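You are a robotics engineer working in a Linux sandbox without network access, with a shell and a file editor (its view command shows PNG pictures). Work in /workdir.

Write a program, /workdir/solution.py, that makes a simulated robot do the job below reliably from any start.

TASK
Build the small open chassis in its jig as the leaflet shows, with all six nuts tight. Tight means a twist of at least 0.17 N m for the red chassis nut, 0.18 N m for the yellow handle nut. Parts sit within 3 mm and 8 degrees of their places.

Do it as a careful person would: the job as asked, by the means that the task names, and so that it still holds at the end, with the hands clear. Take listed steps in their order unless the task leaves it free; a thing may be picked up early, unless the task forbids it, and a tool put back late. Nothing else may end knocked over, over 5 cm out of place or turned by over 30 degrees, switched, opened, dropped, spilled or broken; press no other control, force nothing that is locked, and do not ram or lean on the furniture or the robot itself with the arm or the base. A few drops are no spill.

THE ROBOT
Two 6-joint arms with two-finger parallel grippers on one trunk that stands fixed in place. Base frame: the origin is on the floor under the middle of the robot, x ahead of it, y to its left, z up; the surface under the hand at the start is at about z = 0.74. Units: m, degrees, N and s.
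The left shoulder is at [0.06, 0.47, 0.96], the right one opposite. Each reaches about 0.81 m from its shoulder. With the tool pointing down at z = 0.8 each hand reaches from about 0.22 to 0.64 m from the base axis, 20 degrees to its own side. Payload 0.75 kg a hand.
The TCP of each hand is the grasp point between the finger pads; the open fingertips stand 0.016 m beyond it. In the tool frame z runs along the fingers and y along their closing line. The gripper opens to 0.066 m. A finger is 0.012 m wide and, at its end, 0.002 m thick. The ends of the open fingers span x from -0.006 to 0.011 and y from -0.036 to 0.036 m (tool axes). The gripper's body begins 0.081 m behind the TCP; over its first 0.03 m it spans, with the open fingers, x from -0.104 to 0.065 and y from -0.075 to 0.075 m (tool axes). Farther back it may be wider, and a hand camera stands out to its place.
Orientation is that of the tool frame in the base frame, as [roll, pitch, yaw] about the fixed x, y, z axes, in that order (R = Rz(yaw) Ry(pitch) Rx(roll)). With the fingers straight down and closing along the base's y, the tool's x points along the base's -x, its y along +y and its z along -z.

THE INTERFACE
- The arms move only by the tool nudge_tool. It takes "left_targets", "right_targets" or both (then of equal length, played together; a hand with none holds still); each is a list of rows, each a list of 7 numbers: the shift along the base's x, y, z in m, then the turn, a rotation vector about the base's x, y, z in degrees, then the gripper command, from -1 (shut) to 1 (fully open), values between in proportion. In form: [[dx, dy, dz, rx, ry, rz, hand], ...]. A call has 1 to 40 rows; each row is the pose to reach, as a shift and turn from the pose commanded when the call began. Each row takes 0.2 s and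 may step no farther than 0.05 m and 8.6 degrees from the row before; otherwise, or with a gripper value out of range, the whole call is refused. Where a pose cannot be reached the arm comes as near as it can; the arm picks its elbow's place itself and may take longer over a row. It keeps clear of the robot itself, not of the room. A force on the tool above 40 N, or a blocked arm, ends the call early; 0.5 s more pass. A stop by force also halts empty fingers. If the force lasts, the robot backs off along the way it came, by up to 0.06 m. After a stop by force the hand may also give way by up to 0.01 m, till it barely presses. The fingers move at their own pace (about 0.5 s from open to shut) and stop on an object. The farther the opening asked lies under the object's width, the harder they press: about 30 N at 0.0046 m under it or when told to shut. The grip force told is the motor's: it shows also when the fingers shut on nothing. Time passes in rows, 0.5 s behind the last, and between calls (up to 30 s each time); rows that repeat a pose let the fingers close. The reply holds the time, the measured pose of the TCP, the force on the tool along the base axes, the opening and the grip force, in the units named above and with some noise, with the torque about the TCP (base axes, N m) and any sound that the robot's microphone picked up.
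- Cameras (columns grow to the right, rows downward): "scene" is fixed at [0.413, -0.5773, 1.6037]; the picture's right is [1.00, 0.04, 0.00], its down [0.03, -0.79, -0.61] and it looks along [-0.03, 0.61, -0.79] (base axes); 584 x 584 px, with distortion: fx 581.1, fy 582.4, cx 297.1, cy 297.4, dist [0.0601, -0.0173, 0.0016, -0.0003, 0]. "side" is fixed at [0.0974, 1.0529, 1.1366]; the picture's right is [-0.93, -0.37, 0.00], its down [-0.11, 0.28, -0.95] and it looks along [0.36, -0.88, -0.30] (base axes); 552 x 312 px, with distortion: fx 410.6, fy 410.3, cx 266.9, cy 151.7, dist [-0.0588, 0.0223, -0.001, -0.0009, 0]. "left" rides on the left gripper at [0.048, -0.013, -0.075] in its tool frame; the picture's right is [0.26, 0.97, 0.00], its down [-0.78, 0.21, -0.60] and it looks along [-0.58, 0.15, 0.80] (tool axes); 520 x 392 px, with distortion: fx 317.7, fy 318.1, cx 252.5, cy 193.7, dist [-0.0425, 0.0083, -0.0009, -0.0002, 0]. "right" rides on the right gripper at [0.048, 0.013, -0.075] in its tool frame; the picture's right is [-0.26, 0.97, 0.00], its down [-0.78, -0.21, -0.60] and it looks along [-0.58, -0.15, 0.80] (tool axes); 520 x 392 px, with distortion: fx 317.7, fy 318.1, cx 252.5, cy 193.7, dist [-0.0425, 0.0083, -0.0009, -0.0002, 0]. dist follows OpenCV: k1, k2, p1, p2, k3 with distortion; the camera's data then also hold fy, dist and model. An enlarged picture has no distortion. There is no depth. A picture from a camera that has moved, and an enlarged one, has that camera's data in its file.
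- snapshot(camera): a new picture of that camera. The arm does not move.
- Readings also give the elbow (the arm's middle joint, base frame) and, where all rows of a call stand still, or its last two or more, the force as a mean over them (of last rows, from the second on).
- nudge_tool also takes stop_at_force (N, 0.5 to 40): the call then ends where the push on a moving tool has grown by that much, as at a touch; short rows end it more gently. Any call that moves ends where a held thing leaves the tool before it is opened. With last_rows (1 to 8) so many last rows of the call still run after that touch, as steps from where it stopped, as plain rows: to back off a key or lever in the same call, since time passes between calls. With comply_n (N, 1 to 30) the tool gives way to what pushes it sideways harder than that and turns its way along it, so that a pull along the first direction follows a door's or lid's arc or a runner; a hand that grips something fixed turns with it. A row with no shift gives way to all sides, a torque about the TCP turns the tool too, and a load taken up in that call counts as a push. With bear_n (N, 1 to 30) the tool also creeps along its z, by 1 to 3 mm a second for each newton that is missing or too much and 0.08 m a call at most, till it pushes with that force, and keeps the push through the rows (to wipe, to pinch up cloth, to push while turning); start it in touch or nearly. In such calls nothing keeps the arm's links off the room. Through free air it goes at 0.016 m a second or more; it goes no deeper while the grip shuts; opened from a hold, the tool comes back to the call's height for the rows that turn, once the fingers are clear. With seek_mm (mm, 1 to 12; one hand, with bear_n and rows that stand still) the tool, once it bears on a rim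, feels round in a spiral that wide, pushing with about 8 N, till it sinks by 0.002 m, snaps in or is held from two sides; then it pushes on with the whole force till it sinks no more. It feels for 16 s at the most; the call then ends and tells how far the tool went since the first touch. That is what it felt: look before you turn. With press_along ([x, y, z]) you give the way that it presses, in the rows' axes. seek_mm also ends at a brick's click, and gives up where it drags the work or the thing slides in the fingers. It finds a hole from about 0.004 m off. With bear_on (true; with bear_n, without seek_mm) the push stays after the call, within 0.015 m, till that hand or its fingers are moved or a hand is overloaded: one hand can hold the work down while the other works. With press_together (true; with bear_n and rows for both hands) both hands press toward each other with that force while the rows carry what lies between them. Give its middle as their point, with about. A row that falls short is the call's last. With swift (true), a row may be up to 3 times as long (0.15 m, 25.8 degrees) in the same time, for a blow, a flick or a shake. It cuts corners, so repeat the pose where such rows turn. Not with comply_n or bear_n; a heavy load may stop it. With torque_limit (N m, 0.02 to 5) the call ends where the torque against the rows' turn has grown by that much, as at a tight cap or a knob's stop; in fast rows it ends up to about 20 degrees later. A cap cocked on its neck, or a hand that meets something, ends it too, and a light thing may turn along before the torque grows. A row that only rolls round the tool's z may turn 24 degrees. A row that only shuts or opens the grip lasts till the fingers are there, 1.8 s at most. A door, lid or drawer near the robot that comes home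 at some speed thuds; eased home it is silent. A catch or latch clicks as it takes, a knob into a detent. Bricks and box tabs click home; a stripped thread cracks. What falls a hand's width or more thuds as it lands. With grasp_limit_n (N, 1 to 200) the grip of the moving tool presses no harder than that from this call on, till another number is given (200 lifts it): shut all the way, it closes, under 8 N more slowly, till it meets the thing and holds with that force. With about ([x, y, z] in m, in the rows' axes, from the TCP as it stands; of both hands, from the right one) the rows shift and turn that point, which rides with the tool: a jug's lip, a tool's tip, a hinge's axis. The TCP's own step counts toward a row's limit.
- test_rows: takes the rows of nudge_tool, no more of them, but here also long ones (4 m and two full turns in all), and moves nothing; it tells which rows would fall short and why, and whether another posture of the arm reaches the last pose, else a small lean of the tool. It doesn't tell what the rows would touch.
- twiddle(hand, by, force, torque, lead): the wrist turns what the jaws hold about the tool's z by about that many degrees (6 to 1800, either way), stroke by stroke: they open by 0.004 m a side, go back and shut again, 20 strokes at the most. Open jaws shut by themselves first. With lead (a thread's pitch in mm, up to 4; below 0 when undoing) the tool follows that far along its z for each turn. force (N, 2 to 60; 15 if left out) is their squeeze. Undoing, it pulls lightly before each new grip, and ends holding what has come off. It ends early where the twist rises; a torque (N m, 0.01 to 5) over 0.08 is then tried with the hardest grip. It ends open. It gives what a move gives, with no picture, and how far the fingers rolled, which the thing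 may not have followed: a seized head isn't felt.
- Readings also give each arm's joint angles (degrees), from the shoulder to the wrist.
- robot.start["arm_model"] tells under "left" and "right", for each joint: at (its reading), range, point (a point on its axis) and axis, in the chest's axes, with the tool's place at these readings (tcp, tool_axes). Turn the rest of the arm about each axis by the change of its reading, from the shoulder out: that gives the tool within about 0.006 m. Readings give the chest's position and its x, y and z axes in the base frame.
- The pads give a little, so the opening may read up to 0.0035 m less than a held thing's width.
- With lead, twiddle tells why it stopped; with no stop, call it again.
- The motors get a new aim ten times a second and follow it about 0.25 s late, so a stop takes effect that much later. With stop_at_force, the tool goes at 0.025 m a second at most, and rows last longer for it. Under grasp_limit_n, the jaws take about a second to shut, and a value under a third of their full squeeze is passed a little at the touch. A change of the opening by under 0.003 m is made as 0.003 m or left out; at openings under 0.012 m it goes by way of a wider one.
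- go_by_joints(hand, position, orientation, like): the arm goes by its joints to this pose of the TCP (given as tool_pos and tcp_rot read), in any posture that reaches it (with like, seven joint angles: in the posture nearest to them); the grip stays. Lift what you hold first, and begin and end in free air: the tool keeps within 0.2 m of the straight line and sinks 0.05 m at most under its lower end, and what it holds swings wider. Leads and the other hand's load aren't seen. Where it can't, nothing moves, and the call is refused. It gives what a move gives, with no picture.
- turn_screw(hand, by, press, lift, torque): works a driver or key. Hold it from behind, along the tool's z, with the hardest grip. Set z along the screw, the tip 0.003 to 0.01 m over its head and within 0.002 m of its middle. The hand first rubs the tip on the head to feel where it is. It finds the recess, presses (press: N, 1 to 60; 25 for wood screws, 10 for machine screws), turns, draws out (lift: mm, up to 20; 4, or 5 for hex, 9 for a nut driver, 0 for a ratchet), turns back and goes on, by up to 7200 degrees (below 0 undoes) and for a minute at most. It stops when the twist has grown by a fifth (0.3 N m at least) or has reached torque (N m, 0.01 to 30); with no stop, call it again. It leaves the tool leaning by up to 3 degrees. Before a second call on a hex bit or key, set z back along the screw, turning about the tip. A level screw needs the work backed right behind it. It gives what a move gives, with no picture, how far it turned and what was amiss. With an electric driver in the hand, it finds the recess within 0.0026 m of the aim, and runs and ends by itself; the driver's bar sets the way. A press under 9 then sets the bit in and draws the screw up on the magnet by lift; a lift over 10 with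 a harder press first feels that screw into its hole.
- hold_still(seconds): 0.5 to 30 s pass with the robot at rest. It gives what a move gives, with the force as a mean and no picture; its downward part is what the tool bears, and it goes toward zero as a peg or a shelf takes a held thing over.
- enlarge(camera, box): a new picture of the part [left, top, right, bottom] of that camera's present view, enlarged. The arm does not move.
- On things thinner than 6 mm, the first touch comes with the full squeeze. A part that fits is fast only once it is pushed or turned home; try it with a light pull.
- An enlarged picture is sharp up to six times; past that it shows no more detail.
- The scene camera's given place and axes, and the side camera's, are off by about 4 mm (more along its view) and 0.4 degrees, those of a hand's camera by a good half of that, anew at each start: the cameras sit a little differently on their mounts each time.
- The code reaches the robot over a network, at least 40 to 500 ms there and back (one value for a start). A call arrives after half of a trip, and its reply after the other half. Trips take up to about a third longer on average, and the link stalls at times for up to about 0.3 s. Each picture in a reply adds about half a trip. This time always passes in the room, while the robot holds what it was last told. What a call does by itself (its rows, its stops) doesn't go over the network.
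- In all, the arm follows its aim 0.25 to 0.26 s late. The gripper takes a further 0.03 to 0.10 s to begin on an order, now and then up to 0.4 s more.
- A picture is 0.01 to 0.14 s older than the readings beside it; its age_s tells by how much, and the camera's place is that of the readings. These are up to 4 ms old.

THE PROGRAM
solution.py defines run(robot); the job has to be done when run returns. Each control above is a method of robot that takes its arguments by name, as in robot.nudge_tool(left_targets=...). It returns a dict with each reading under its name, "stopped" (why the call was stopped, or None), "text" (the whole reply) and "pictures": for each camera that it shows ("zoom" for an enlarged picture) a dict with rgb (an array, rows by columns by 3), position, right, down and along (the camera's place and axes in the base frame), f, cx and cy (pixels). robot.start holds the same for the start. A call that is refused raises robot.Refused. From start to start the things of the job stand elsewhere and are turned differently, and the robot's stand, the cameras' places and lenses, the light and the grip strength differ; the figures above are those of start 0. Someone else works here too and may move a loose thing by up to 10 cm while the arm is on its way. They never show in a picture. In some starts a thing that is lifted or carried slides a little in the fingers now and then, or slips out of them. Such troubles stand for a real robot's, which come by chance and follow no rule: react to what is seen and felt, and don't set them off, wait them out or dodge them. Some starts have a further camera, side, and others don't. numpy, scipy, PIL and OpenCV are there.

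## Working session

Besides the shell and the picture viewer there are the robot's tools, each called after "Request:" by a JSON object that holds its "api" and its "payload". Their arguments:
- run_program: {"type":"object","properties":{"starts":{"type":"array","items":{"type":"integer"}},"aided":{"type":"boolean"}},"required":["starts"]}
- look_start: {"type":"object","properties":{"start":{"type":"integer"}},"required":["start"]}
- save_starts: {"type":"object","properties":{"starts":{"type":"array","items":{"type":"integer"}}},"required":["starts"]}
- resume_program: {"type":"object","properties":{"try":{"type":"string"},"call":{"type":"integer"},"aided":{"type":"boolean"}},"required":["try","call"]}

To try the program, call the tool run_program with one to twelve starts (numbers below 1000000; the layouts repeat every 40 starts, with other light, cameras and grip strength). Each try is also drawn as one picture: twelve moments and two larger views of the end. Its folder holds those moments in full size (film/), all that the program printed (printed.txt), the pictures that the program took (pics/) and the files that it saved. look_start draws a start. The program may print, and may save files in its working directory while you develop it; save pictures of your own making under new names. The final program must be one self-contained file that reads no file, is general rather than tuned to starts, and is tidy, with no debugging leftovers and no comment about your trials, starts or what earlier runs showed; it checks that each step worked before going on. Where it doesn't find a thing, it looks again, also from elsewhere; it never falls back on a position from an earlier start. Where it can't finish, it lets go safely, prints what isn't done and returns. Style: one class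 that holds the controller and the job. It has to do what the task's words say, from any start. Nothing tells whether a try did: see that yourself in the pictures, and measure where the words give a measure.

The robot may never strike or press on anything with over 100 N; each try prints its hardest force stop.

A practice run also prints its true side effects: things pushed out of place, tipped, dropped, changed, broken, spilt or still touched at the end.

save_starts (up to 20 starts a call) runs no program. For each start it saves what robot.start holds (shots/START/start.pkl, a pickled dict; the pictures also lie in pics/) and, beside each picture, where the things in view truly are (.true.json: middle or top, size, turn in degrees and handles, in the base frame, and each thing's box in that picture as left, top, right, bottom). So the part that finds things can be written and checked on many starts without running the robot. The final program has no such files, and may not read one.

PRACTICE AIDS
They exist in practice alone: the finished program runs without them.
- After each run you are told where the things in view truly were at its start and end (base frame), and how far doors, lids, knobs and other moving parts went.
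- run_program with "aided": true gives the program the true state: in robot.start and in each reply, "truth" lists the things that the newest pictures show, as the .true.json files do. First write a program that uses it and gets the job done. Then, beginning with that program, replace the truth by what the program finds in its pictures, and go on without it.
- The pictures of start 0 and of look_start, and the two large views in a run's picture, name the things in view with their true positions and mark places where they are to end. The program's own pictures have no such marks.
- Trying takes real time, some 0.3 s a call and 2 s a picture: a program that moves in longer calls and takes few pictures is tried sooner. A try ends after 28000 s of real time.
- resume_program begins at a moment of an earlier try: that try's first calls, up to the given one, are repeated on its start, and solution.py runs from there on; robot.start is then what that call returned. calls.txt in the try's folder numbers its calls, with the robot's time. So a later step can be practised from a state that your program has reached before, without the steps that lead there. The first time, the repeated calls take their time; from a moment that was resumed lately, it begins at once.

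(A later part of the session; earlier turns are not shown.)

```bash
cd /workdir && cat src/f5_nuts.py src/f6_job.py src/f3_planning.py; cat expbase.py; cat ed.py
```

```text
    # ------------------------------------------------------------ turning nuts

    @staticmethod
    def nut_tools(centre, lean, yaws):
        """Tool poses round a nut whose underside is at the centre."""
        return [pose(centre + EZ * NUT_GRIP - turn @ PAD, turn) for turn in (tool_turn(yaw, lean) for yaw in yaws)]

    def best_strokes(self, nut):
        """The hand, the lean and the clockwise run of yaws for turning a nut: from one of its flats to the next
        if that can be, with room to spare if that can be too, and then as long as can be."""
        seat, scene, step = (self.jig.pose @ nut.place)[:3, 3], self.scene(nut), 2 * DEG
        gap, yaws, best = KINDS[nut.kind].holds[0].width + 7 * MM, -step * np.arange(180), Record(worth=10 * DEG, arm=None)
        for arm, lean in itertools.product(self.arms.values(), np.array([0, *range(10, 61, 5)]) * DEG):
            tools = self.nut_tools(seat + EZ * 3 * MM, lean, yaws)
            q = np.array([self.joints_to(arm, tool) for tool in tools])
            room = np.minimum(leeway(q) - 2 * DEG, (q[:, 2] - 28 * DEG) / 2) / DEG * MM
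            room[np.abs(q - np.roll(q, 1, 0)).max(1) > 3 * step] = 0
            for k in np.nonzero(room > 0)[0]:
                room[k] = min(room[k], clearance(self.hand_bodies(arm, tools[k], gap), scene) - 2 * MM)
            for margin in np.array([0, 1, 2, 3]) * MM:
                tight = np.nonzero(np.tile(room <= margin, 2))[0]
                k = np.diff(tight).argmax()
                span = (tight[k + 1] - tight[k] - 2) * step
                worth = min(span, FLAT) + margin / MM * 0.8 * DEG + 0.03 * span - 0.05 * lean
                if worth > best.worth:
                    best = Record(worth=worth, arm=arm, lean=lean, gap=gap, start=-step * (tight[k] + 1), span=span)
        if best.arm is None:
            raise RuntimeError(f"no hand can turn the {KINDS[nut.kind].title}")
        spare = best.span % FLAT if best.span > FLAT else 0
        best.start, best.span = best.start - spare / 2, best.span - spare
        return best

    def swing(self, strokes, centre, first, last, gap=None, **options):
        """Turns the hand about a nut from one angle of the stroke to another; tells the twist felt against it."""
        swift = bool(strokes.lean == 0 and abs(last - first) > 2 * FLAT)
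        angles = np.linspace(first, last, int(abs(last - first) / ((21 if swift else 7.6) * DEG)) + 2)
        path = [self.joints_to(strokes.arm, tool) for tool in self.nut_tools(centre, strokes.lean, strokes.start - angles)]
        self.follow(strokes.arm, path[gap is None:] + path[-1:], gap, swift=swift, **options)
        return strokes.arm.torque[2]

    def line_up(self, strokes, nut, angle):
        """Measures the nut and brings the open fingers round it, at an angle of the stroke."""
        self.measure(strokes.arm, nut, self.jig.pose @ nut.place)
        tool = self.nut_tools(nut.pose[:3, 3], strokes.lean, [strokes.start - angle])[0]
        self.move(strokes.arm, tool, step=8 * MM)
        self.expect(strokes.arm, tool, 5 * MM)

    def nut_height(self, nut):
        return nut.pose[2, 3] - (self.jig.pose @ nut.place)[2, 3]

    def run_down(self, strokes, nut):
        """Spins a nut down its thread with a light grip till it is nearly seated; the hand bears on it a little."""
        width, near = KINDS[nut.kind].holds[0].width, (0.6 + 0.6 * nut.tries) * MM
        for _ in range(12):
            count = int(min(self.nut_height(nut) - near, 2 * MM) / PITCH * 2 * np.pi / max(strokes.span, FLAT))
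            if count < 1:
                return
            for _ in range(count):
                self.swing(strokes, nut.pose[:3, 3] - EZ * BEARING, 0, strokes.span, 0, grasp_limit_n=RUNNING_GRIP)
                if strokes.arm.gap < 0.75 * width:
                    raise RuntimeError(f"the fingers have slipped off the {KINDS[nut.kind].title}")
                nut.pose = raised(nut.pose, -0.8 * PITCH * max(strokes.span, FLAT) / (2 * np.pi))
                self.swing(strokes, nut.pose[:3, 3], strokes.span, 0, strokes.gap)
            self.line_up(strokes, nut, 0)
        raise RuntimeError(f"the {KINDS[nut.kind].title} does not run down")

    def pull_tight(self, strokes, nut):
        """Turns a nut on in small steps with the hardest grip, till the twist beyond the joints' friction is ample,
        or the nut forces the fingers apart, or it has held against several strokes. Tells whether it came to that."""
        arm, centre, held = strokes.arm, nut.pose[:3, 3], 0
        steps = list(itertools.pairwise(np.linspace(0, strokes.span, int(strokes.span / (7.6 * DEG)) + 2)))
        friction = max(self.swing(strokes, centre, first, last) for first, last in steps[:6])
        self.swing(strokes, centre, steps[:6][-1][1], 0)
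        for _ in range(int((self.nut_height(nut) + 0.8 * MM) / PITCH * 2 * np.pi / strokes.span) + 1):
            self.set_gap(arm, 0, rows=3, grasp_limit_n=200)
            least, most = arm.gap, 0
            for first, last in steps:
                twist = self.swing(strokes, centre - EZ * BEARING, first, last) - friction
                least, most = min(least, arm.gap), max(most, twist)
                if twist > AMPLE_TWIST or (twist > FELT_TWIST and arm.gap > least + 0.6 * MM):
                    return True
                if arm.gap < 0.8 * KINDS[nut.kind].holds[0].width:
                    return False
            held += most > FELT_TWIST
            if held == 4:
                return True
            self.swing(strokes, centre, strokes.span, 0, strokes.gap)
        return False

    def tighten(self, nut):
        """Comes down on the nut in mid stroke, where there is most room, and turns it tight."""
        strokes, seat = self.best_strokes(nut), self.jig.pose @ nut.place
        arm, self.focus, middle = strokes.arm, seat[:3, 3], strokes.span / 2
        self.park(self.other(arm))
        tool = self.nut_tools(nut.pose[:3, 3], strokes.lean, [strokes.start - middle])[0]
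        self.travel(arm, self.joints_to(arm, backed(tool, 0.035)), strokes.gap)
        self.line_up(strokes, nut, middle)
        self.swing(strokes, nut.pose[:3, 3], middle, 0)
        self.line_up(strokes, nut, 0)
        try:
            self.run_down(strokes, nut)
            resisted = self.pull_tight(strokes, nut)
        finally:
            nut.tries += 1
        self.set_gap(arm, strokes.gap, rows=3)
        self.withdraw(arm)
        self.measure(arm, nut, seat)
        nut.tight = resisted and self.nut_height(nut) < (1 + 0.5 * nut.tries) * MM
        if not nut.tight:
            raise RuntimeError(f"the {KINDS[nut.kind].title} has not come tight")
    # ------------------------------------------------------------ the leaflet's steps

    def prepare(self):
        """Finds the jig and the leaflet, measures cameras and arms against the jig, and finds the parts."""
        for arm in self.arms.values():
            self.take_aim(arm)
            self.calibrate_mount(arm)
        for k, camera in itertools.product(range(4), self.eyes):
            for arm in self.arms.values():
                arm.parking = self.parkings(arm)[k]
                self.follow(arm, sweep([arm.q, arm.parking]), learn=0.3)
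            self.jig = self.find_jig(camera)
            if self.jig.match > MATCHED:
                break
        else:
            raise RuntimeError("the jig is not in sight")
        self.leaflet = new_body("leaflet", self.jig.pose @ pose([0.12, 0, 0]))
        self.calibrate_eyes()
        self.find_leaflet()
        for arm in self.arms.values():
            self.calibrate_arm(arm)
            self.park(arm)
        self.survey()
        self.prepared = True

    def take_stock(self):
        """After a setback: frees and lifts the hands, and looks at what has become of the parts."""
        focus = self.focus
        for arm in self.arms.values():
            if arm.held and not self.holds(arm):
                focus = arm.tool[:3, 3]
                self.forget(arm.held)
                arm.held = None
        for arm in self.arms.values():
            if not arm.held and arm.grip < -0.99:
                self.set_gap(arm, arm.gap + 2 * OPEN_PLAY, rows=3)
            if self.lowest(arm, arm.q) < CRUISE - 0.01:
                self.rise(arm, CRUISE - self.lowest(arm, arm.q))
        if not any(arm.held for arm in self.arms.values()):
            self.survey(focus)

    def next_step(self):
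        """Does what comes next by the leaflet, and tells whether there was anything to do."""
        holders = [arm for arm in self.arms.values() if arm.held]
        slack = [part for part in self.placed() if KINDS[part.kind].nut and not part.tight]
        name = next((name for name in KINDS if self.open_places(name)), None)
        if holders:
            self.deliver(holders[0])
        elif slack:
            self.tighten(slack[0])
        elif name and not self.loose(name):
            raise RuntimeError(f"a {KINDS[name].title} is not to be found")
        elif name:
            carry = self.plan(name)
            self.shun(carry, 1)
            self.pick(carry)
        return bool(holders or slack or name)

    def build(self):
        """Works through the steps, taking stock after each setback, and ends with free hands."""
        idle, done = 0, 0
        while idle < 24:
            try:
                if not self.prepared:
                    self.prepare()
                elif self.upset:
                    self.take_stock()
                elif not self.next_step():
                    break
                self.upset = False
            except (RuntimeError, ValueError, self.robot.Refused) as setback:
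                self.report(setback)
                self.upset = True
            progress = sum(1 + part.tight for part in self.placed())
            idle, done = (0, progress) if progress > done else (idle + 1, done)
        self.leave()

    def report(self, setback):
        print(f"Setback: {setback}")

    def leave(self):
        """Puts down what is still held, takes the hands away, and says what is not done."""
        for arm in self.arms.values():
            try:
                if arm.held:
                    arm.carry.tries = 3
                    self.deliver(arm)
                if self.prepared:
                    self.park(arm)
            except (RuntimeError, ValueError, self.robot.Refused) as setback:
                self.report(setback)
        undone = [f"{len(self.open_places(name))} x {kind.title} not in place" for name, kind in KINDS.items() if self.open_places(name)]
        undone += [f"{KINDS[part.kind].title} not tight" for part in self.placed() if KINDS[part.kind].nut and not part.tight]
        print("Not done: " + "; ".join(undone) if undone else "The chassis is built and its six nuts are tight.")


def run(robot):
    ChassisBuilder(robot).build()
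    # ------------------------------------------------------------ planning

    def furniture(self):
        return [new_body("stand", np.eye(4)), new_body("bench", self.jig.pose), self.jig, self.leaflet]

    def standing(self, *left_out):
        """The parts that stand on the table or in the jig."""
        left_out = [*left_out, *(arm.held for arm in self.arms.values())]
        return [part for part in self.parts if not any(part is other for other in left_out)]

    def scene(self, *left_out):
        return obstacles(self.furniture() + self.standing(*left_out))

    def hand_bodies(self, arm, tool, gap):
        return [Record(shape=shape, pose=tool, blur=0) for shape in (draw_gripper(round(gap / MM)), CAMERA_SHAPES[arm.hand])]

    def moving_bodies(self, arm, q):
        """The arm with what it holds."""
        bodies = self.arm_bodies(arm, q)
        return bodies + ([new_body(arm.held.kind, bodies[0].pose @ arm.grasp)] if arm.held else [])

    def rough_joints(self, arm, tools):
        return joints_for(inverse(arm.base) @ tools) - arm.errors[:6]

    def reach_costs(self, arm, tools, rise):
        """The strain of reaching tool poses from above."""
        above = tools.copy()
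        above[..., 2, 3] += rise
        q, q_above = self.rough_joints(arm, tools), self.rough_joints(arm, above)
        return np.where(np.abs(q - q_above).max(-1) < 60 * DEG, np.maximum(strain(q), strain(q_above)), np.inf)

    def new_stop(self, name, grasps, where, rise, play, scene, cost=0.0, place=None, part=None):
        """A spot where a part is taken or left, with the open fingers' play on each side.
        It knows the tool's pose for each grasp and each like way of turning the part there."""
        tools = where @ like_turns(name) @ grasps.poses[:, None]
        return Record(name=name, grasps=grasps, where=where, play=play, scene=scene, cost=cost, place=place, part=part, known={},
                      tools=tools, reach={hand: self.reach_costs(arm, tools, rise) for hand, arm in self.arms.items()})

    def best_turn(self, stop, hand, grasp):
        """The cost and the tool pose of the best way to use a grasp at a stop, crowding counted in."""
        if (hand, grasp) not in stop.known:
            best, costs = (np.inf, None), stop.reach[hand][grasp]
            for turn in np.argsort(costs):
                if costs[turn] >= best[0]:
                    break
                tool, gap = stop.tools[grasp, turn], stop.grasps.widths[grasp] + 2 * stop.play
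                room = clearance(self.hand_bodies(self.arms[hand], tool, gap), stop.scene, 8 * MM)
                cost = costs[turn] + 0.4 * (8 * MM / room - 1) ** 1.5 if room > LEAST_ROOM else np.inf
                best = min(best, (cost, tool), key=lambda option: option[0])
            stop.known[hand, grasp] = best
        return stop.known[hand, grasp]

    def grasp_cost(self, name, hand, grasp):
        """How awkward a grasp is; infinite if the part itself is in the gripper's way."""
        if (name, hand, grasp) not in self.grasp_costs:
            grasps = grasps_for(name)
            hands = self.hand_bodies(self.arms[hand], grasps.poses[grasp], grasps.widths[grasp] + 8 * MM)
            room = clearance(hands, obstacles([new_body(name, np.eye(4))]))
            self.grasp_costs[name, hand, grasp] = grasps.costs[grasp] + (0 if room > 3.5 * MM else 3 if room > 0.3 * MM else np.inf)
        return self.grasp_costs[name, hand, grasp]

    def shun(self, carry, extra):
        """Makes a grasp and those like it dearer, as they stay unless it works out."""
        name = carry.source.name
        for grasp, tool in enumerate(grasps_for(name).poses):
            if norm(difference(tool, carry.grasp) * [1, 1, 1, 0.1, 0.1, 0.1]) < 0.022:
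                self.grasp_costs[name, carry.arm.hand, grasp] = self.grasp_cost(name, carry.arm.hand, grasp) + extra

    def best_carry(self, sources, targets, bound=np.inf):
        """The cheapest way for one hand to take a part from a source to a target, or None."""
        options, best = [], None
        for source, target, hand in itertools.product(sources, targets, HANDS):
            least = source.grasps.costs + source.reach[hand].min(1) + target.reach[hand].min(1) + source.cost + target.cost
            options += [(least[grasp], source, target, hand, grasp) for grasp in np.nonzero(least < bound)[0]]
        for least, source, target, hand, grasp in sorted(options, key=lambda option: option[0]):
            if least >= bound:
                break
            cost = self.grasp_cost(source.name, hand, grasp) + source.cost + target.cost
            for stop in (source, target):
                cost += self.best_turn(stop, hand, grasp)[0] if cost < bound else 0
            if cost < bound:
                bound = cost
                best = Record(cost=cost, arm=self.arms[hand], source=source, target=target, grasp=source.grasps.poses[grasp],
                              width=source.grasps.widths[grasp], take=source.known[hand, grasp][1], tries=0)
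        return best

    def place_stop(self, name, grasps, place, scene):
        return self.new_stop(name, grasps, self.jig.pose @ place, KINDS[name].depth + 0.03, RELEASE_PLAY, scene, place=place)

    def free_stops(self, part, grasps, rest):
        """Stops on the table, clear of everything, where a part can be put down in a resting pose.
        Half of them lie where both hands reach best, the others are spread out."""
        around, scene = obstacles([self.jig, self.leaflet] + self.standing(part)), self.scene(part)
        yaws, options = np.arange(0, 360 / rest.turns, 22.5) * DEG, []
        for spot, yaw in itertools.product(level_grid(np.arange(-0.19, 0.1, 0.02), np.arange(-0.42, 0.43, 0.02)), yaws):
            body = new_body(part.kind, self.jig.pose @ pose(spot, rot_z(yaw)) @ rest.pose)
            corners = apply(inverse(self.jig.pose), box_corners(body))
            if corners[:, 0].min() > -0.215 and np.abs(corners[:, 1]).max() < 0.51:
                options.append(body)
        central = sorted(options, key=lambda body: body.pose[0, 3] + 1.5 * abs(body.pose[1, 3]))
        spread = [options[k] for k in np.argsort(np.arange(len(options)) * 0.618034 % 1)]
        stops = []
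        for bodies in (central, spread):
            rooms = ((body, clearance([body], around, 25 * MM)) for body in bodies)
            for body, room in itertools.islice((pair for pair in rooms if pair[1] > 10 * MM), 40):
                stops.append(self.new_stop(part.kind, grasps, body.pose, 0.1, OPEN_PLAY, scene, 0.5 * (25 * MM / room - 1)))
        return stops

    def best_chain(self, sources, targets, rest):
        """The first carry of the cheapest way from a source to a target: direct, or by way of a rest on the table."""
        best = self.best_carry(sources, targets)
        bound = best.cost if best else np.inf
        for source in sources if bound > RELAY_COST else []:
            for stop in self.free_stops(source.part, source.grasps, rest):
                second = self.best_carry([stop], targets, bound - RELAY_COST)
                first = second and self.best_carry([source], [stop], bound - RELAY_COST - second.cost)
                if first:
                    best, bound = first, first.cost + second.cost + RELAY_COST
        return best

    def plan(self, name):
        """The next carry for a kind of part. What lies on the jig goes first, and so do the places farthest off."""
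        kind, grasps, parts = KINDS[name], grasps_for(name), self.loose(name)
        parts = [part for part in parts if self.over_jig(core_of(part))] or parts
        sources = [self.new_stop(name, grasps, part.pose, 0.1, OPEN_PLAY, self.scene(part), part=part) for part in parts]
        for place in sorted(self.open_places(name), key=self.remoteness, reverse=True):
            scene = self.scene(*(part for part in parts if self.over_jig(core_of(part))))
            carry = self.best_chain(sources, [self.place_stop(name, grasps, place, scene)], kind.rests[0])
            if carry:
                return carry
        for source in sources:
            carry = self.best_chain([source], self.free_stops(source.part, grasps, kind.rests[0]), kind.rests[1])
            if carry:
                return carry
        raise RuntimeError(f"no hand can get at a {kind.title}")

    def remoteness(self, place):
        return min(norm(arm.base[:2, 3] - (self.jig.pose @ place)[:2, 3]) for arm in self.arms.values())

    def landing(self, arm):
        """Where the held part goes, and its pose there: as planned if the grasp as it now is allows, else on the table."""
        part, target = arm.held, arm.carry.target
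        grasps = Record(poses=inverse(arm.grasp)[None], widths=[arm.carry.width])

        def options():
            if target.place is not None and arm.carry.tries < 3:
                yield [self.place_stop(part.kind, grasps, target.place, self.scene())]
            if target.place is None:
                yield [self.new_stop(part.kind, grasps, target.where, 0.1, RELEASE_PLAY, self.scene())]
            for rest in KINDS[part.kind].rests:
                yield self.free_stops(part, grasps, rest)
        for stops in options():
            stop = min(stops, key=lambda stop: stop.cost + self.best_turn(stop, arm.hand, 0)[0], default=None)
            if stop and stop.known[arm.hand, 0][1] is not None:
                return stop.place, stop.known[arm.hand, 0][1] @ arm.grasp
        raise RuntimeError(f"the {KINDS[part.kind].title} cannot be put down anywhere")

import traceback, copy
def f1(v): return '['+' '.join('%.1f'%x for x in np.ravel(v))+']'
class Stop(Exception): pass
class X(ChassisBuilder):
    ncall=0; told=[]; nfit=0; save=True; now=0; nset=0; truth=[]; until=None; MAXSET=8
    def say(s,*a): log(f'{s.ncall:4d} {s.now:5.0f}s',*a)
    def read(s,r):
        super().read(r); s.now=r['time_s']
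        if s.save:
            with open('replies.pkl','ab') as f: pickle.dump((s.ncall,{k:v for k,v in r.items() if k not in('pictures','truth','arm_model')}),f)
        if s.ncall and r['stopped']: s.say('STOPPED',r['stopped'][:300])
        new=[l[:200] for l in r.get('text','').split('\n') if not l.startswith(('left_','right_','time_s','chest','moved','held still')) and (l[:14] not in s.told or 'ound' in l or 'heard' in l)]
        if new and s.ncall: s.say('TEXT',new); s.told=s.told+[l[:14] for l in new]
    def call(s,name,**a):
        s.ncall+=1; return super().call(name,**a)
    def look(s,*a,**k):
        s.ncall+=1; return super().look(*a,**k)
    def rel(s,p,ref=None):
        ref=s.jig.pose if ref is None else ref
        return f1(difference(p,ref)*U6)
    def fit(s,views,movers,start=3*MM):
        b=[m.pose for m,_ in movers]; e=[v.eye.pose for v in views]; t=time.process_time()
        sets=super().fit(views,movers,start); s.nfit+=1
        if movers:
            m=movers[0][0]
            s.say(f'    fit{s.nfit} {m.kind} m={m.match:.2f} n={m.seen:.0f} d',s.rel(m.pose,b[0]),'sd',f1(np.sqrt(np.diag(m.covariance))*U6),'eyes',[round(float(v.eye.match),2) for v in views],s.rel(views[0].eye.pose,e[0]),f'{time.process_time()-t:.1f}s')
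        if s.save: tile([overlay(v,sets) for v in views],3,f'fit{s.nfit:03d}.jpg')
        return sets
    def measure(s,a,part,goal,thorough=False):
        r=super().measure(a,part,goal,thorough)
        d=difference(part.pose,goal); d[5]=wrap(yaw_of(part.pose)-yaw_of(goal),2*np.pi/KINDS[part.kind].turns)
        d[3:5]=(goal[:3,:3]@np.cross(EZ,goal[:3,:3].T@part.pose[:3,2]))[:2]
        s.say('   measured',part.kind,f1(d*U6),'F',f1(a.force),'gap %.1f'%(a.gap*1e3)); return r
    def settle(s,a,f,g,*x,**k):
        n=s.ncall; r=super().settle(a,f,g,*x,**k); s.say('    settle',s.ncall-n,'%.2f'%(r*1e3),s.rel(a.tool@f,g)); return r
    def travel(s,a,goal,gap=None):
        t=time.process_time(); super().travel(a,goal,gap); s.say('  travel',a.hand,f1(goal/DEG),f1((a.q-goal)/DEG),f'{time.process_time()-t:.1f}s')
    def plan(s,name):
        t=time.process_time(); c=super().plan(name)
        s.say('PLAN',name,c.arm.hand,'cost %.1f'%c.cost,'w',c.width*1e3,'tip',f1(apply(c.grasp,FINGERTIP)*1e3),'lean %.0f'%(np.arccos(-c.grasp[2,2])/DEG),'from',s.rel(c.source.where),'to',s.rel(c.target.where),'relay' if c.target.place is None else '',f'{time.process_time()-t:.1f}s'); return c
    def pick(s,c):
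        super().pick(c); s.say(' picked gap %.1f'%(c.arm.gap*1e3),'sq',c.arm.squeeze,'tips in part',f1(apply(inverse(c.arm.grasp),FINGERTIP)*1e3))
    def deliver(s,a):
        p=a.held; super().deliver(a); s.say('DELIVERED',p.kind,s.rel(p.pose),p.place is not None)
    def best_strokes(s,n):
        b=super().best_strokes(n); s.say('STROKES',b.arm.hand,'lean %.0f'%(b.lean/DEG),round(b.start/DEG),round(b.span/DEG)); return b
    def stroke(s,st,c,yaws,grip):
        f=super().stroke(st,c,yaws,grip); s.say('     stroke',grip,{k:round(float(v)*(1e3 if k in('gap',) else 1/DEG if k=='lag' else 1),2) if np.ndim(v)==0 else f1(v) for k,v in vars(f).items()}); return f
    def tighten(s,n):
        super().tighten(n); s.say('TIGHT',n.kind,s.rel(n.pose))
    def survey(s,focus=None):
        t=time.process_time(); super().survey(focus)
        s.say('SURVEY',None if focus is None else f1(focus*1e3),'missing',{n:s.missing(n) for n in KINDS if s.missing(n)},f'{time.process_time()-t:.0f}s')
        s.say('   ',' '.join(f"{p.kind}{'*' if p.place is not None else ''}{f1(np.r_[difference(p.pose,s.jig.pose)[:3]*1e3,tilt_of(p.pose)/DEG])}" for p in s.parts))
    def report(s,e):
        tb=traceback.extract_tb(e.__traceback__)
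        s.say('SETBACK',repr(e)[:300],'<',' '.join(f'{f.name}:{f.lineno}' for f in tb[1:] if f.name not in('call','read'))); s.nset+=1
        print(f'{s.ncall} {s.now:.0f}s',str(e)[:150])
        if s.nset>s.MAXSET: raise Stop()
    def next_step(s):
        s.dump()
        if s.until and not s.open_places(s.until) and all(p.tight for p in s.placed() if KINDS[p.kind].nut): raise Stop()
        return super().next_step()
    def take_stock(s):
        s.dump(); super().take_stock()
    def dump(s):
        try: s.call('hold_still',seconds=0.5)
        except RuntimeError as e: s.say('dump',e)
        d={k:v for k,v in s.__dict__.items() if k not in('robot','nset','until','MAXSET')}
        for a in s.arms.values():
            if a.carry:
                for st in (a.carry.source,a.carry.target): st.scene=st.tools=st.reach=st.known=st.grasps=None
        for l in s.lenses.values(): l.rgb=l.rgb[...,:0]
        with open(f'state_{s.ncall}_{s.now:.1f}_{s.arms["left"].q[0]/DEG:.0f}.pkl','wb') as f:
            p=pickle.Pickler(f); ids={id(v):('shape',k) for k,v in SHAPES.items()}
            ids.update({id(pl):('place',n,k) for n,kind in KINDS.items() for k,pl in enumerate(kind.places)})
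            p.persistent_id=lambda o: ids.get(id(o)); p.dump(d)
        s.say('DUMP')
    @classmethod
    def load(cls,robot,path):
        s=cls.__new__(cls); u=pickle.Unpickler(open(path,'rb'))
        u.persistent_load=lambda k: SHAPES[k[1]] if k[0]=='shape' else KINDS[k[1]].places[k[2]]
        s.__dict__.update(u.load()); s.robot=robot; return s
    @classmethod
    def open(cls,robot):
        t=robot.start['time_s']
        if t<1: return cls(robot)
        c=sorted(glob.glob('/workdir/runs/*/state_*_*_*.pkl'),key=lambda f:abs(float(f.split('_')[-2])-t))
        best=None
        for f in c[:6]:
            s=cls.load(robot,f); q=[a.q for a in s.arms.values()]; ChassisBuilder.read(s,robot.start)
            e=max(np.abs(a.q-b).max() for a,b in zip(s.arms.values(),q))/DEG+abs(float(f.split('_')[-2])-t)
            if best is None or e<best[0]: best=(e,s,f)
        log('RESUMED',best[2],best[0]); return best[1]
def go(robot,cls=None,**k):
    s=(cls or X).open(robot); s.__dict__.update(k)
    try: s.build()
    except Stop: print('stopped early')
    except Exception: log(traceback.format_exc()); print(traceback.format_exc()[-600:])
    s.say('END cpu %.0f'%time.process_time()); print('end',s.ncall,s.now,len(s.placed()),sum(p.tight for p in s.placed()))
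def sub(f,a,b,cnt=1):
    s=open('/workdir/src/'+f).read(); assert a in s,(f,a); open('/workdir/src/'+f,'w').write(s.replace(a,b,cnt))
def cut(f,a,b,new):
    s=open('/workdir/src/'+f).read(); i=s.index(a); j=s.index(b,i) if b else len(s); open('/workdir/src/'+f,'w').write(s[:i]+new+s[j:])
```

```bash
cd /workdir && cat src/f2_seeing.py src/e_arm.py
```

```text
    # ------------------------------------------------------------ seeing

    def other(self, arm):
        return self.arms[HANDS[arm.hand == "left"]]

    def arm_bodies(self, arm, q=None, gap=None):
        """The gripper, its camera, the upper arm and the forearm."""
        upper, fore, tool = (arm.base @ frame for frame in links(self.bent(arm.errors, arm.q if q is None else q)))
        shapes = draw_gripper(round((arm.gap if gap is None else gap) / MM)), CAMERA_SHAPES[arm.hand], *LINK_SHAPES
        return [Record(shape=shape, pose=frame, blur=2 * MM) for shape, frame in zip(shapes, (tool, tool, upper, fore))]

    def screens(self):
        """The robot, as far as it can hide things."""
        return [body for arm in self.arms.values() for body in self.arm_bodies(arm)]

    def eye_of(self, camera):
        if camera in self.eyes:
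            return self.eyes[camera]
        arm = self.arms[camera]
        return Record(pose=arm.tool @ arm.mount, q=arm.q, doubt=in_space(1.5 * MM, 0.25 * DEG))

    def window(self, camera, eye, points, margin):
        """The box of a camera's picture that holds the points with a margin round them, or None."""
        lens = self.lenses[camera]
        size = np.array(lens.rgb.shape[1::-1])
        pixels, depth = project(Record(eye=eye, f=lens.f, centre=lens.centre), points)
        room = (margin * lens.f / depth)[:, None]
        low, high = np.maximum((pixels - room).min(0), 0), np.minimum((pixels + room).max(0), size)
        if (high - low).min() < 8:
            return None
        span = np.ceil(size * np.clip(((high - low) / size).max(), 1 / 6, 1))
        corner = np.clip((low + high - span) / 2, 0, size - span).round()
        return [int(v) for v in (*corner, *(corner + span))]

    def look(self, camera, points=None, margin=0.01, eye=None):
        """A new view from a camera, enlarged to the points if there are any."""
        eye = eye or self.eye_of(camera)
        whole = [0, 0, *self.lenses[camera].rgb.shape[1::-1]]
        box = whole if points is None else self.window(camera, eye, np.reshape(points, (-1, 3)), margin) or whole
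        picture = next(iter(self.robot.enlarge(camera=camera, box=box)["pictures"].values()))
        if camera in self.arms:
            arm = self.arms[camera]
            tool = inverse(arm.shoulder) @ camera_pose(picture) @ inverse(arm.given_mount)
            arm.q = arm.q + np.linalg.lstsq(np.vstack([jacobian(arm.q), 0.02 * np.eye(6)]),
                                            np.r_[difference(tool, forward(arm.q)), np.zeros(6)], rcond=None)[0]
            self.update_tool(arm)
            eye.pose, eye.q = arm.tool @ arm.mount, arm.q
        return make_view(picture, eye, self.screens())

    def find_jig(self, camera):
        """Looks for the wooden plate; its pose then is the frame that all else is measured in."""
        xs, ys = np.arange(0.2, 0.8, 0.004), np.arange(-0.45, 0.55, 0.004)
        image, valid = plan_view(self.look(camera), TABLE + JIG_TOP * MM, xs, ys)
        wood = (paint_match(WOOD, image) * valid).astype(np.float32)
        score = cv2.boxFilter(wood, -1, (61, 43)) * 2.4 - cv2.boxFilter(wood, -1, (73, 55)) * 1.6
        i, j = np.unravel_index(score.argmax(), score.shape)
        guess = pose([xs[i], ys[j], TABLE])
        view = self.look(camera, box_corners(new_body("jig", guess)), 0.03)
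        tries = [new_body("jig", guess @ pose(shift, rot_z(yaw * DEG)))
                 for yaw in (0, -8, 8) for shift in level_grid((-0.02, 0, 0.02), (-0.02, 0, 0.02))]
        for jig in tries:
            fit_edges([view], [jig], [(jig, jig.pose, on_table(0.02, 0.2))], start=8 * MM)
        return max(tries, key=lambda jig: jig.match)

    def find_leaflet(self):
        """Fits the leaflet, which leans behind the jig and must not be touched."""
        views = [self.look(camera) for camera in self.eyes]
        tries = [new_body("leaflet", self.jig.pose @ pose(shift)) for shift in level_grid((0.11, 0.13), np.linspace(-0.08, 0.08, 11))]
        for leaflet in tries:
            fit_edges(views, [leaflet], [(leaflet, leaflet.pose, on_table(0.015, 1 * DEG))], start=8 * MM)
        self.leaflet = max(tries, key=lambda leaflet: leaflet.match)

    def calibrate_mount(self, arm):
        """Finds how the hand's camera truly sits, from the fingers' edges."""
        eye = Record(pose=arm.mount)
        view = self.look(arm.hand)
        view.eye, view.screens = eye, []
        fingers = Record(shape=draw_gripper(round(arm.gap / MM, 1)), pose=np.eye(4))
        fit_edges([view], [fingers], [(eye, arm.given_mount, in_space(1.7 * MM, 0.15 * DEG))], start=4 * MM)
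        if fingers.match > 0.3:
            arm.mount = eye.pose

    def viewing_tool(self, arm, spot, distance, yaw, lean):
        """The tool pose whose camera sees a spot from a distance, a little above the middle of its picture."""
        turn = tool_turn(yaw, lean)
        return pose(spot - turn @ apply(arm.mount, unit(np.array([0, -0.2, 1])) * distance), turn)

    def sight_jig(self, arm, doubt):
        """Measures the hand's camera against the jig and learns the arm's errors from it."""
        view = self.look(arm.hand, box_corners(self.jig), doubt + 0.01)
        eye, expected = view.eye, view.eye.pose
        if doubt > 0.01:
            aim_roughly(view, self.jig, doubt)
        fit_edges([view], [self.jig], [(eye, expected, in_space(0.02, 0.1))], start=6 * MM)
        if eye.match > MATCHED:
            self.learn_sighting(arm, eye)

    def viewpoints(self, arm, spot, distances):
        """Postures, high and clear of the furniture, from which the hand's camera sees a spot; steep views first."""
        heading, scene, postures = np.arctan2(*(spot - arm.base[:3, 3])[1::-1]), obstacles(self.furniture()), []
        for lean, yaw, distance in itertools.product(range(-20, 46, 10), (0, -20, 20, -40, 40, -60, 60), distances):
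            q = self.joints_to(arm, self.viewing_tool(arm, spot, distance, heading + yaw * DEG, lean * DEG))
            if leeway(q) > 8 * DEG and self.lowest(arm, q) > 0.15 and clearance(self.moving_bodies(arm, q), scene, 0.06) > 0.05:
                postures.append(q)
        return np.array(postures)

    def calibrate_arm(self, arm):
        """Sights the jig from five postures that are as unlike as can be."""
        postures = self.viewpoints(arm, self.jig.pose[:3, 3], (0.25, 0.3, 0.36))
        apart = -norm(postures - postures.mean(0))
        for count in range(9):
            q = postures[apart.argmax()]
            apart = np.minimum(apart, norm(postures - q)) if count else norm(postures - q)
            if self.route(arm, q):
                self.travel(arm, q)
                self.sight_jig(arm, 0.04 if len(arm.sightings) < 2 else 8 * MM)
            if len(arm.sightings) >= 5:
                return
        raise RuntimeError(f"the {arm.hand} hand's camera does not find the jig")

    def calibrate_eyes(self):
        """Measures the fixed cameras against the jig."""
        for camera, eye in self.eyes.items():
            view = self.look(camera, box_corners(self.jig), 0.03)
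            if camera != "scene":
                aim_roughly(view, self.jig, 0.02)
            self.fit([view], [], 4 * MM)
            eye.doubt = eye.covariance + in_space(0.3 * MM, 0.02 * DEG)

# ---------------------------------------------------------------- the arms (shoulder at the origin, six joints)

UPPER_ARM, KINK, FOREARM, WRIST = np.hypot(0.3, 0.06), np.arctan2(0.3, 0.06), 0.3, 0.2
TOOL_AXES = rot_y(90 * DEG)
LOWEST = np.array([-170, -95, 16, -150, 12, -168]) * DEG
HIGHEST = np.array([170, 69, 170, 150, 121, 168]) * DEG
FOLDED = np.array([0, -35, 120, 0, 80, 0]) * DEG
FULL_GAP, FINGERTIP, PAD = 66 * MM, np.array([3, 0, 16]) * MM, np.array([3, 0, 13]) * MM


def links(q):
    """Frames of the upper arm, the forearm and the tool; the first two run along their x."""
    upper = rot_z(q[0]) @ rot_y(q[1] - KINK)
    fore = rot_z(q[0]) @ rot_y(q[1] + q[2] - 90 * DEG)
    hand = fore @ rot_x(q[3]) @ rot_y(q[4]) @ rot_x(q[5])
    elbow = upper[:, 0] * UPPER_ARM
    return pose(rotation=upper), pose(elbow, fore), pose(elbow + fore[:, 0] * FOREARM + hand[:, 0] * WRIST, hand @ TOOL_AXES)


def forward(q):
    return links(q)[2]


def joints_for(tool):
    """Joint angles for one tool pose or a stack of them; too far off, the arm is stretched toward it."""
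    wrist = tool[..., :3, 3] - WRIST * tool[..., :3, 2]
    swing, span = np.arctan2(wrist[..., 1], wrist[..., 0]), norm(wrist)
    rise = np.arcsin(wrist[..., 2] / span)
    rise = rise + np.arccos(np.clip((UPPER_ARM ** 2 + span ** 2 - FOREARM ** 2) / (2 * UPPER_ARM * span), -1, 1))
    bend = np.pi - np.arccos(np.clip((UPPER_ARM ** 2 + FOREARM ** 2 - span ** 2) / (2 * UPPER_ARM * FOREARM), -1, 1))
    fore = Rotation.from_euler("ZY", np.stack([swing, bend - rise], -1).reshape(-1, 2)).as_matrix()
    m = np.swapaxes(fore.reshape(tool[..., :3, :3].shape), -1, -2) @ tool[..., :3, :3] @ TOOL_AXES.T
    return np.stack([swing, KINK - rise, bend + 90 * DEG - KINK, np.arctan2(m[..., 1, 0], -m[..., 2, 0]),
                     np.arccos(np.clip(m[..., 0, 0], -1, 1)), np.arctan2(m[..., 0, 1], m[..., 0, 2])], -1)


def leeway(q):
    """How far the joints stay from their limits."""
    return np.minimum(q - LOWEST, HIGHEST - q).min(-1)


def joint_axes(q):
    """A point on each joint's axis, the axes, and the tool's pose."""
    upper, fore, tool = links(q)
    wrist = tool[:3, 3] - WRIST * tool[:3, 2]
    points = np.array([0 * EZ, 0 * EZ, fore[:3, 3], wrist, wrist, wrist])
    pitch = fore[:3, :3] @ rot_x(q[3])[:, 1]
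    return points, np.array([EZ, upper[:3, 1], upper[:3, 1], fore[:3, 0], pitch, tool[:3, 2]]), tool


def jacobian(q):
    points, axes, tool = joint_axes(q)
    return np.hstack([np.cross(axes, tool[:3, 3] - points), axes]).T


def loads(q):
    """The turning load of the arm's own weight on each joint, as weight times lever in rough units."""
    points, axes, tool = joint_axes(q)
    masses = ((points[2], 0.45, 2), (points[3], 1.0, 3), (apply(tool, [-0.02, 0, -0.11]), 1.2, 6))
    return sum(weight * (np.cross(spot - points, -EZ) * axes).sum(1) * (np.arange(6) < count) for spot, weight, count in masses)


SAG = np.array([0, 1.0, 0.75, 5.0, 2.0, 5.0]) * DEG
FRICTION = np.array([0.12, 0.25, 0.28, 0.15, 0.2, 0.23]) * DEG
SLACK = np.array([0.05, 0.03, 0.05, 0.12, 0.08, 0.15]) * DEG
LOAD_FRICTION = np.array([0, 0.5, 0.45, 0.1, 0.5, 0.2])


def trailing(q, way):
    """By how much the soft joints come to rest beside their aim after moving the given way."""
    sag = SAG * loads(q)
    return sag - way * (FRICTION + LOAD_FRICTION * np.abs(sag))


def tool_turn(yaw, lean=0.0):
    """Fingers down and closing square to the yaw, their tips leant toward it."""
    return rot_z(yaw) @ rot_y(-lean) @ np.diag([-1.0, 1.0, -1.0])


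def backed(tool, distance):
    """A tool pose drawn up and back along the fingers, so that its camera still sees where they were."""
    return pose(tool[:3, 3] + distance * (0.45 * EZ - 0.55 * tool[:3, 2]), tool[:3, :3])


@functools.lru_cache(maxsize=None)
def draw_gripper(gap):
    """The gripper in its tool frame, at a gap in mm."""
    shape = new_shape()
    for k in (-1, 1):
        def section(x0, x1, y0, y1, z):
            return (x0, x1, *sorted((k * (gap / 2 + y0), k * (gap / 2 + y1))), z)
        add_wedge(shape, section(-2, 8, 0.08, 1.7, 16), section(-18.6, 17.1, 4.7, 22.1, -30))
        add_wedge(shape, section(-18.6, 17.1, 4.7, 22.1, -30), section(-30, 26, 6, 26, -52), edges=False)
        add_wedge(shape, section(-30, 26, 6, 26, -52), section(-30, 26, 0, 26, -74), edges=False)
    add_solid(shape, rectangle(-25, 25, -77, 77), -100, -76)
    add_solid(shape, rectangle(-112, -25, -30, 30), -140, -90)
    add_solid(shape, rectangle(-35, 35, -40, 40), -215, -100)
    return finish(shape, 15 * MM)


def draw_camera(side):
    shape = new_shape()
    add_solid(shape, rectangle(25, 65, side * 12 - 15, side * 12 + 15), -100, -69)
    return finish(shape, 15 * MM)


def draw_link(length, radius):
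    shape = new_shape()
    add_solid(shape, ring(0, 0, radius, 8), -0.5 * radius, length / MM + 0.5 * radius, pose(rotation=TOOL_AXES))
    return finish(shape, 30 * MM)


CAMERA_SHAPES = dict(left=draw_camera(-1), right=draw_camera(1))
LINK_SHAPES = draw_link(UPPER_ARM, 60), draw_link(FOREARM, 50)


def paced(length, step):
    """Distances along a way, at most a step apart, that start and end gently."""
    count = max(2, int(np.ceil(1.4 * length / step)))
    speeds = np.minimum(1.0, np.minimum(np.arange(1, count + 1) / 2, (np.arange(count, 0, -1) / 3.5) ** 1.5))
    return np.cumsum(speeds) / speeds.sum() * length


def leg_lengths(postures):
    return np.maximum(norm(np.diff(postures, axis=0) * [0.55, 0.5, 0.4, 0.3, 0.35, 0.33]), 1e-6)


def sweep(postures, step=0.045):
    """Postures along straight legs in joint space."""
    ends = np.r_[0, np.cumsum(leg_lengths(postures))]
    distances = paced(ends[-1], step)
    return list(np.array([np.interp(distances, ends, column) for column in np.array(postures).T]).T)


def hoist(q, height):
    """Postures in which the tool rises; where the arm is too short to go straight up, the shoulder swings it."""
    postures, count = [q], int(height / 0.02) + 1
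    for _ in range(count):
        q, tool = postures[-1], forward(postures[-1])
        straight = joints_for(raised(tool, height / count))
        fits = leeway(straight) >= min(leeway(q), 3 * DEG) and np.abs(straight - q).max() < 14 * DEG
        postures.append(straight if fits else q - np.eye(6)[1] * height / count / norm(tool[:2, 3]))
    return postures


def folded(q, share):
    """A posture with the hand drawn in toward the shoulder."""
    return q + share * (FOLDED - q) * [0, 1, 1, 1, 1, 0]


@functools.lru_cache(maxsize=None)
def grasps_for(name):
    """Tool poses in a part's frame, the width that each spans, and how awkward it is."""
    poses, widths, costs = [], [], []
    for hold in KINDS[name].holds:
        for x, yaw, lean in itertools.product(hold.spots, hold.yaws, np.arange(-40, 56, 5) * DEG):
            turn = tool_turn(yaw, lean)
            poses.append(pose(np.array([x, 0, hold.tip + 5 * MM * abs(np.sin(lean))]) - turn @ FINGERTIP, turn))
            widths.append(hold.width)
            costs.append(hold.cost + (lean / (28 * DEG)) ** 2 * (1 if lean >= 0 else 3) + (x / (45 * MM)) ** 2)
    return Record(poses=np.array(poses), widths=np.array(widths), costs=np.array(costs))


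def strain(q):
    """How awkward postures are; infinite for those that cannot be taken."""
    cost = (np.maximum(50 * DEG - q[..., 2], 0) / (20 * DEG)) ** 2 + (np.maximum(6 * DEG - leeway(q), 0) / (4 * DEG)) ** 2
    return np.where(leeway(q) < 0, np.inf, cost + 0.1 * q[..., 5] ** 2)


# ---------------------------------------------------------------- keeping clear

def obstacles(bodies):
    return Record(points=np.vstack([apply(body.pose, body.shape.cloud) for body in bodies]), solids=world_solids(bodies))


def point_distance(points, solids, limit):
    """About how near the points come to the solids, up to a limit."""
    planes, middles, reaches = solids
    points = points[((points > (middles - reaches[:, None]).min(0) - limit) &
                     (points < (middles + reaches[:, None]).max(0) + limit)).all(1)]
    squares = (points ** 2).sum(1)[:, None] - 2 * points @ middles.T + (middles ** 2).sum(1)
    point, solid = np.nonzero(squares < (reaches + limit) ** 2)
    outside = np.einsum("nkj,nj->nk", planes[solid, :, :3], points[point]) - planes[solid, :, 3]
    return outside.max(1).min(initial=limit)


def clearance(bodies, scene, limit=0.01):
    own = obstacles(bodies)
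    return min(point_distance(scene.points, own.solids, limit), point_distance(own.points, scene.solids, limit))


def overlaps(part, others):
    """Whether a part would reach well into others; it is lifted a little, lest their faces lie flush."""
    points = apply(raised(part.pose, 3 * MM), np.vstack([part.shape.cloud, part.shape.middles]))
    return point_distance(points, world_solids(others), MM) < -1.5 * MM
```

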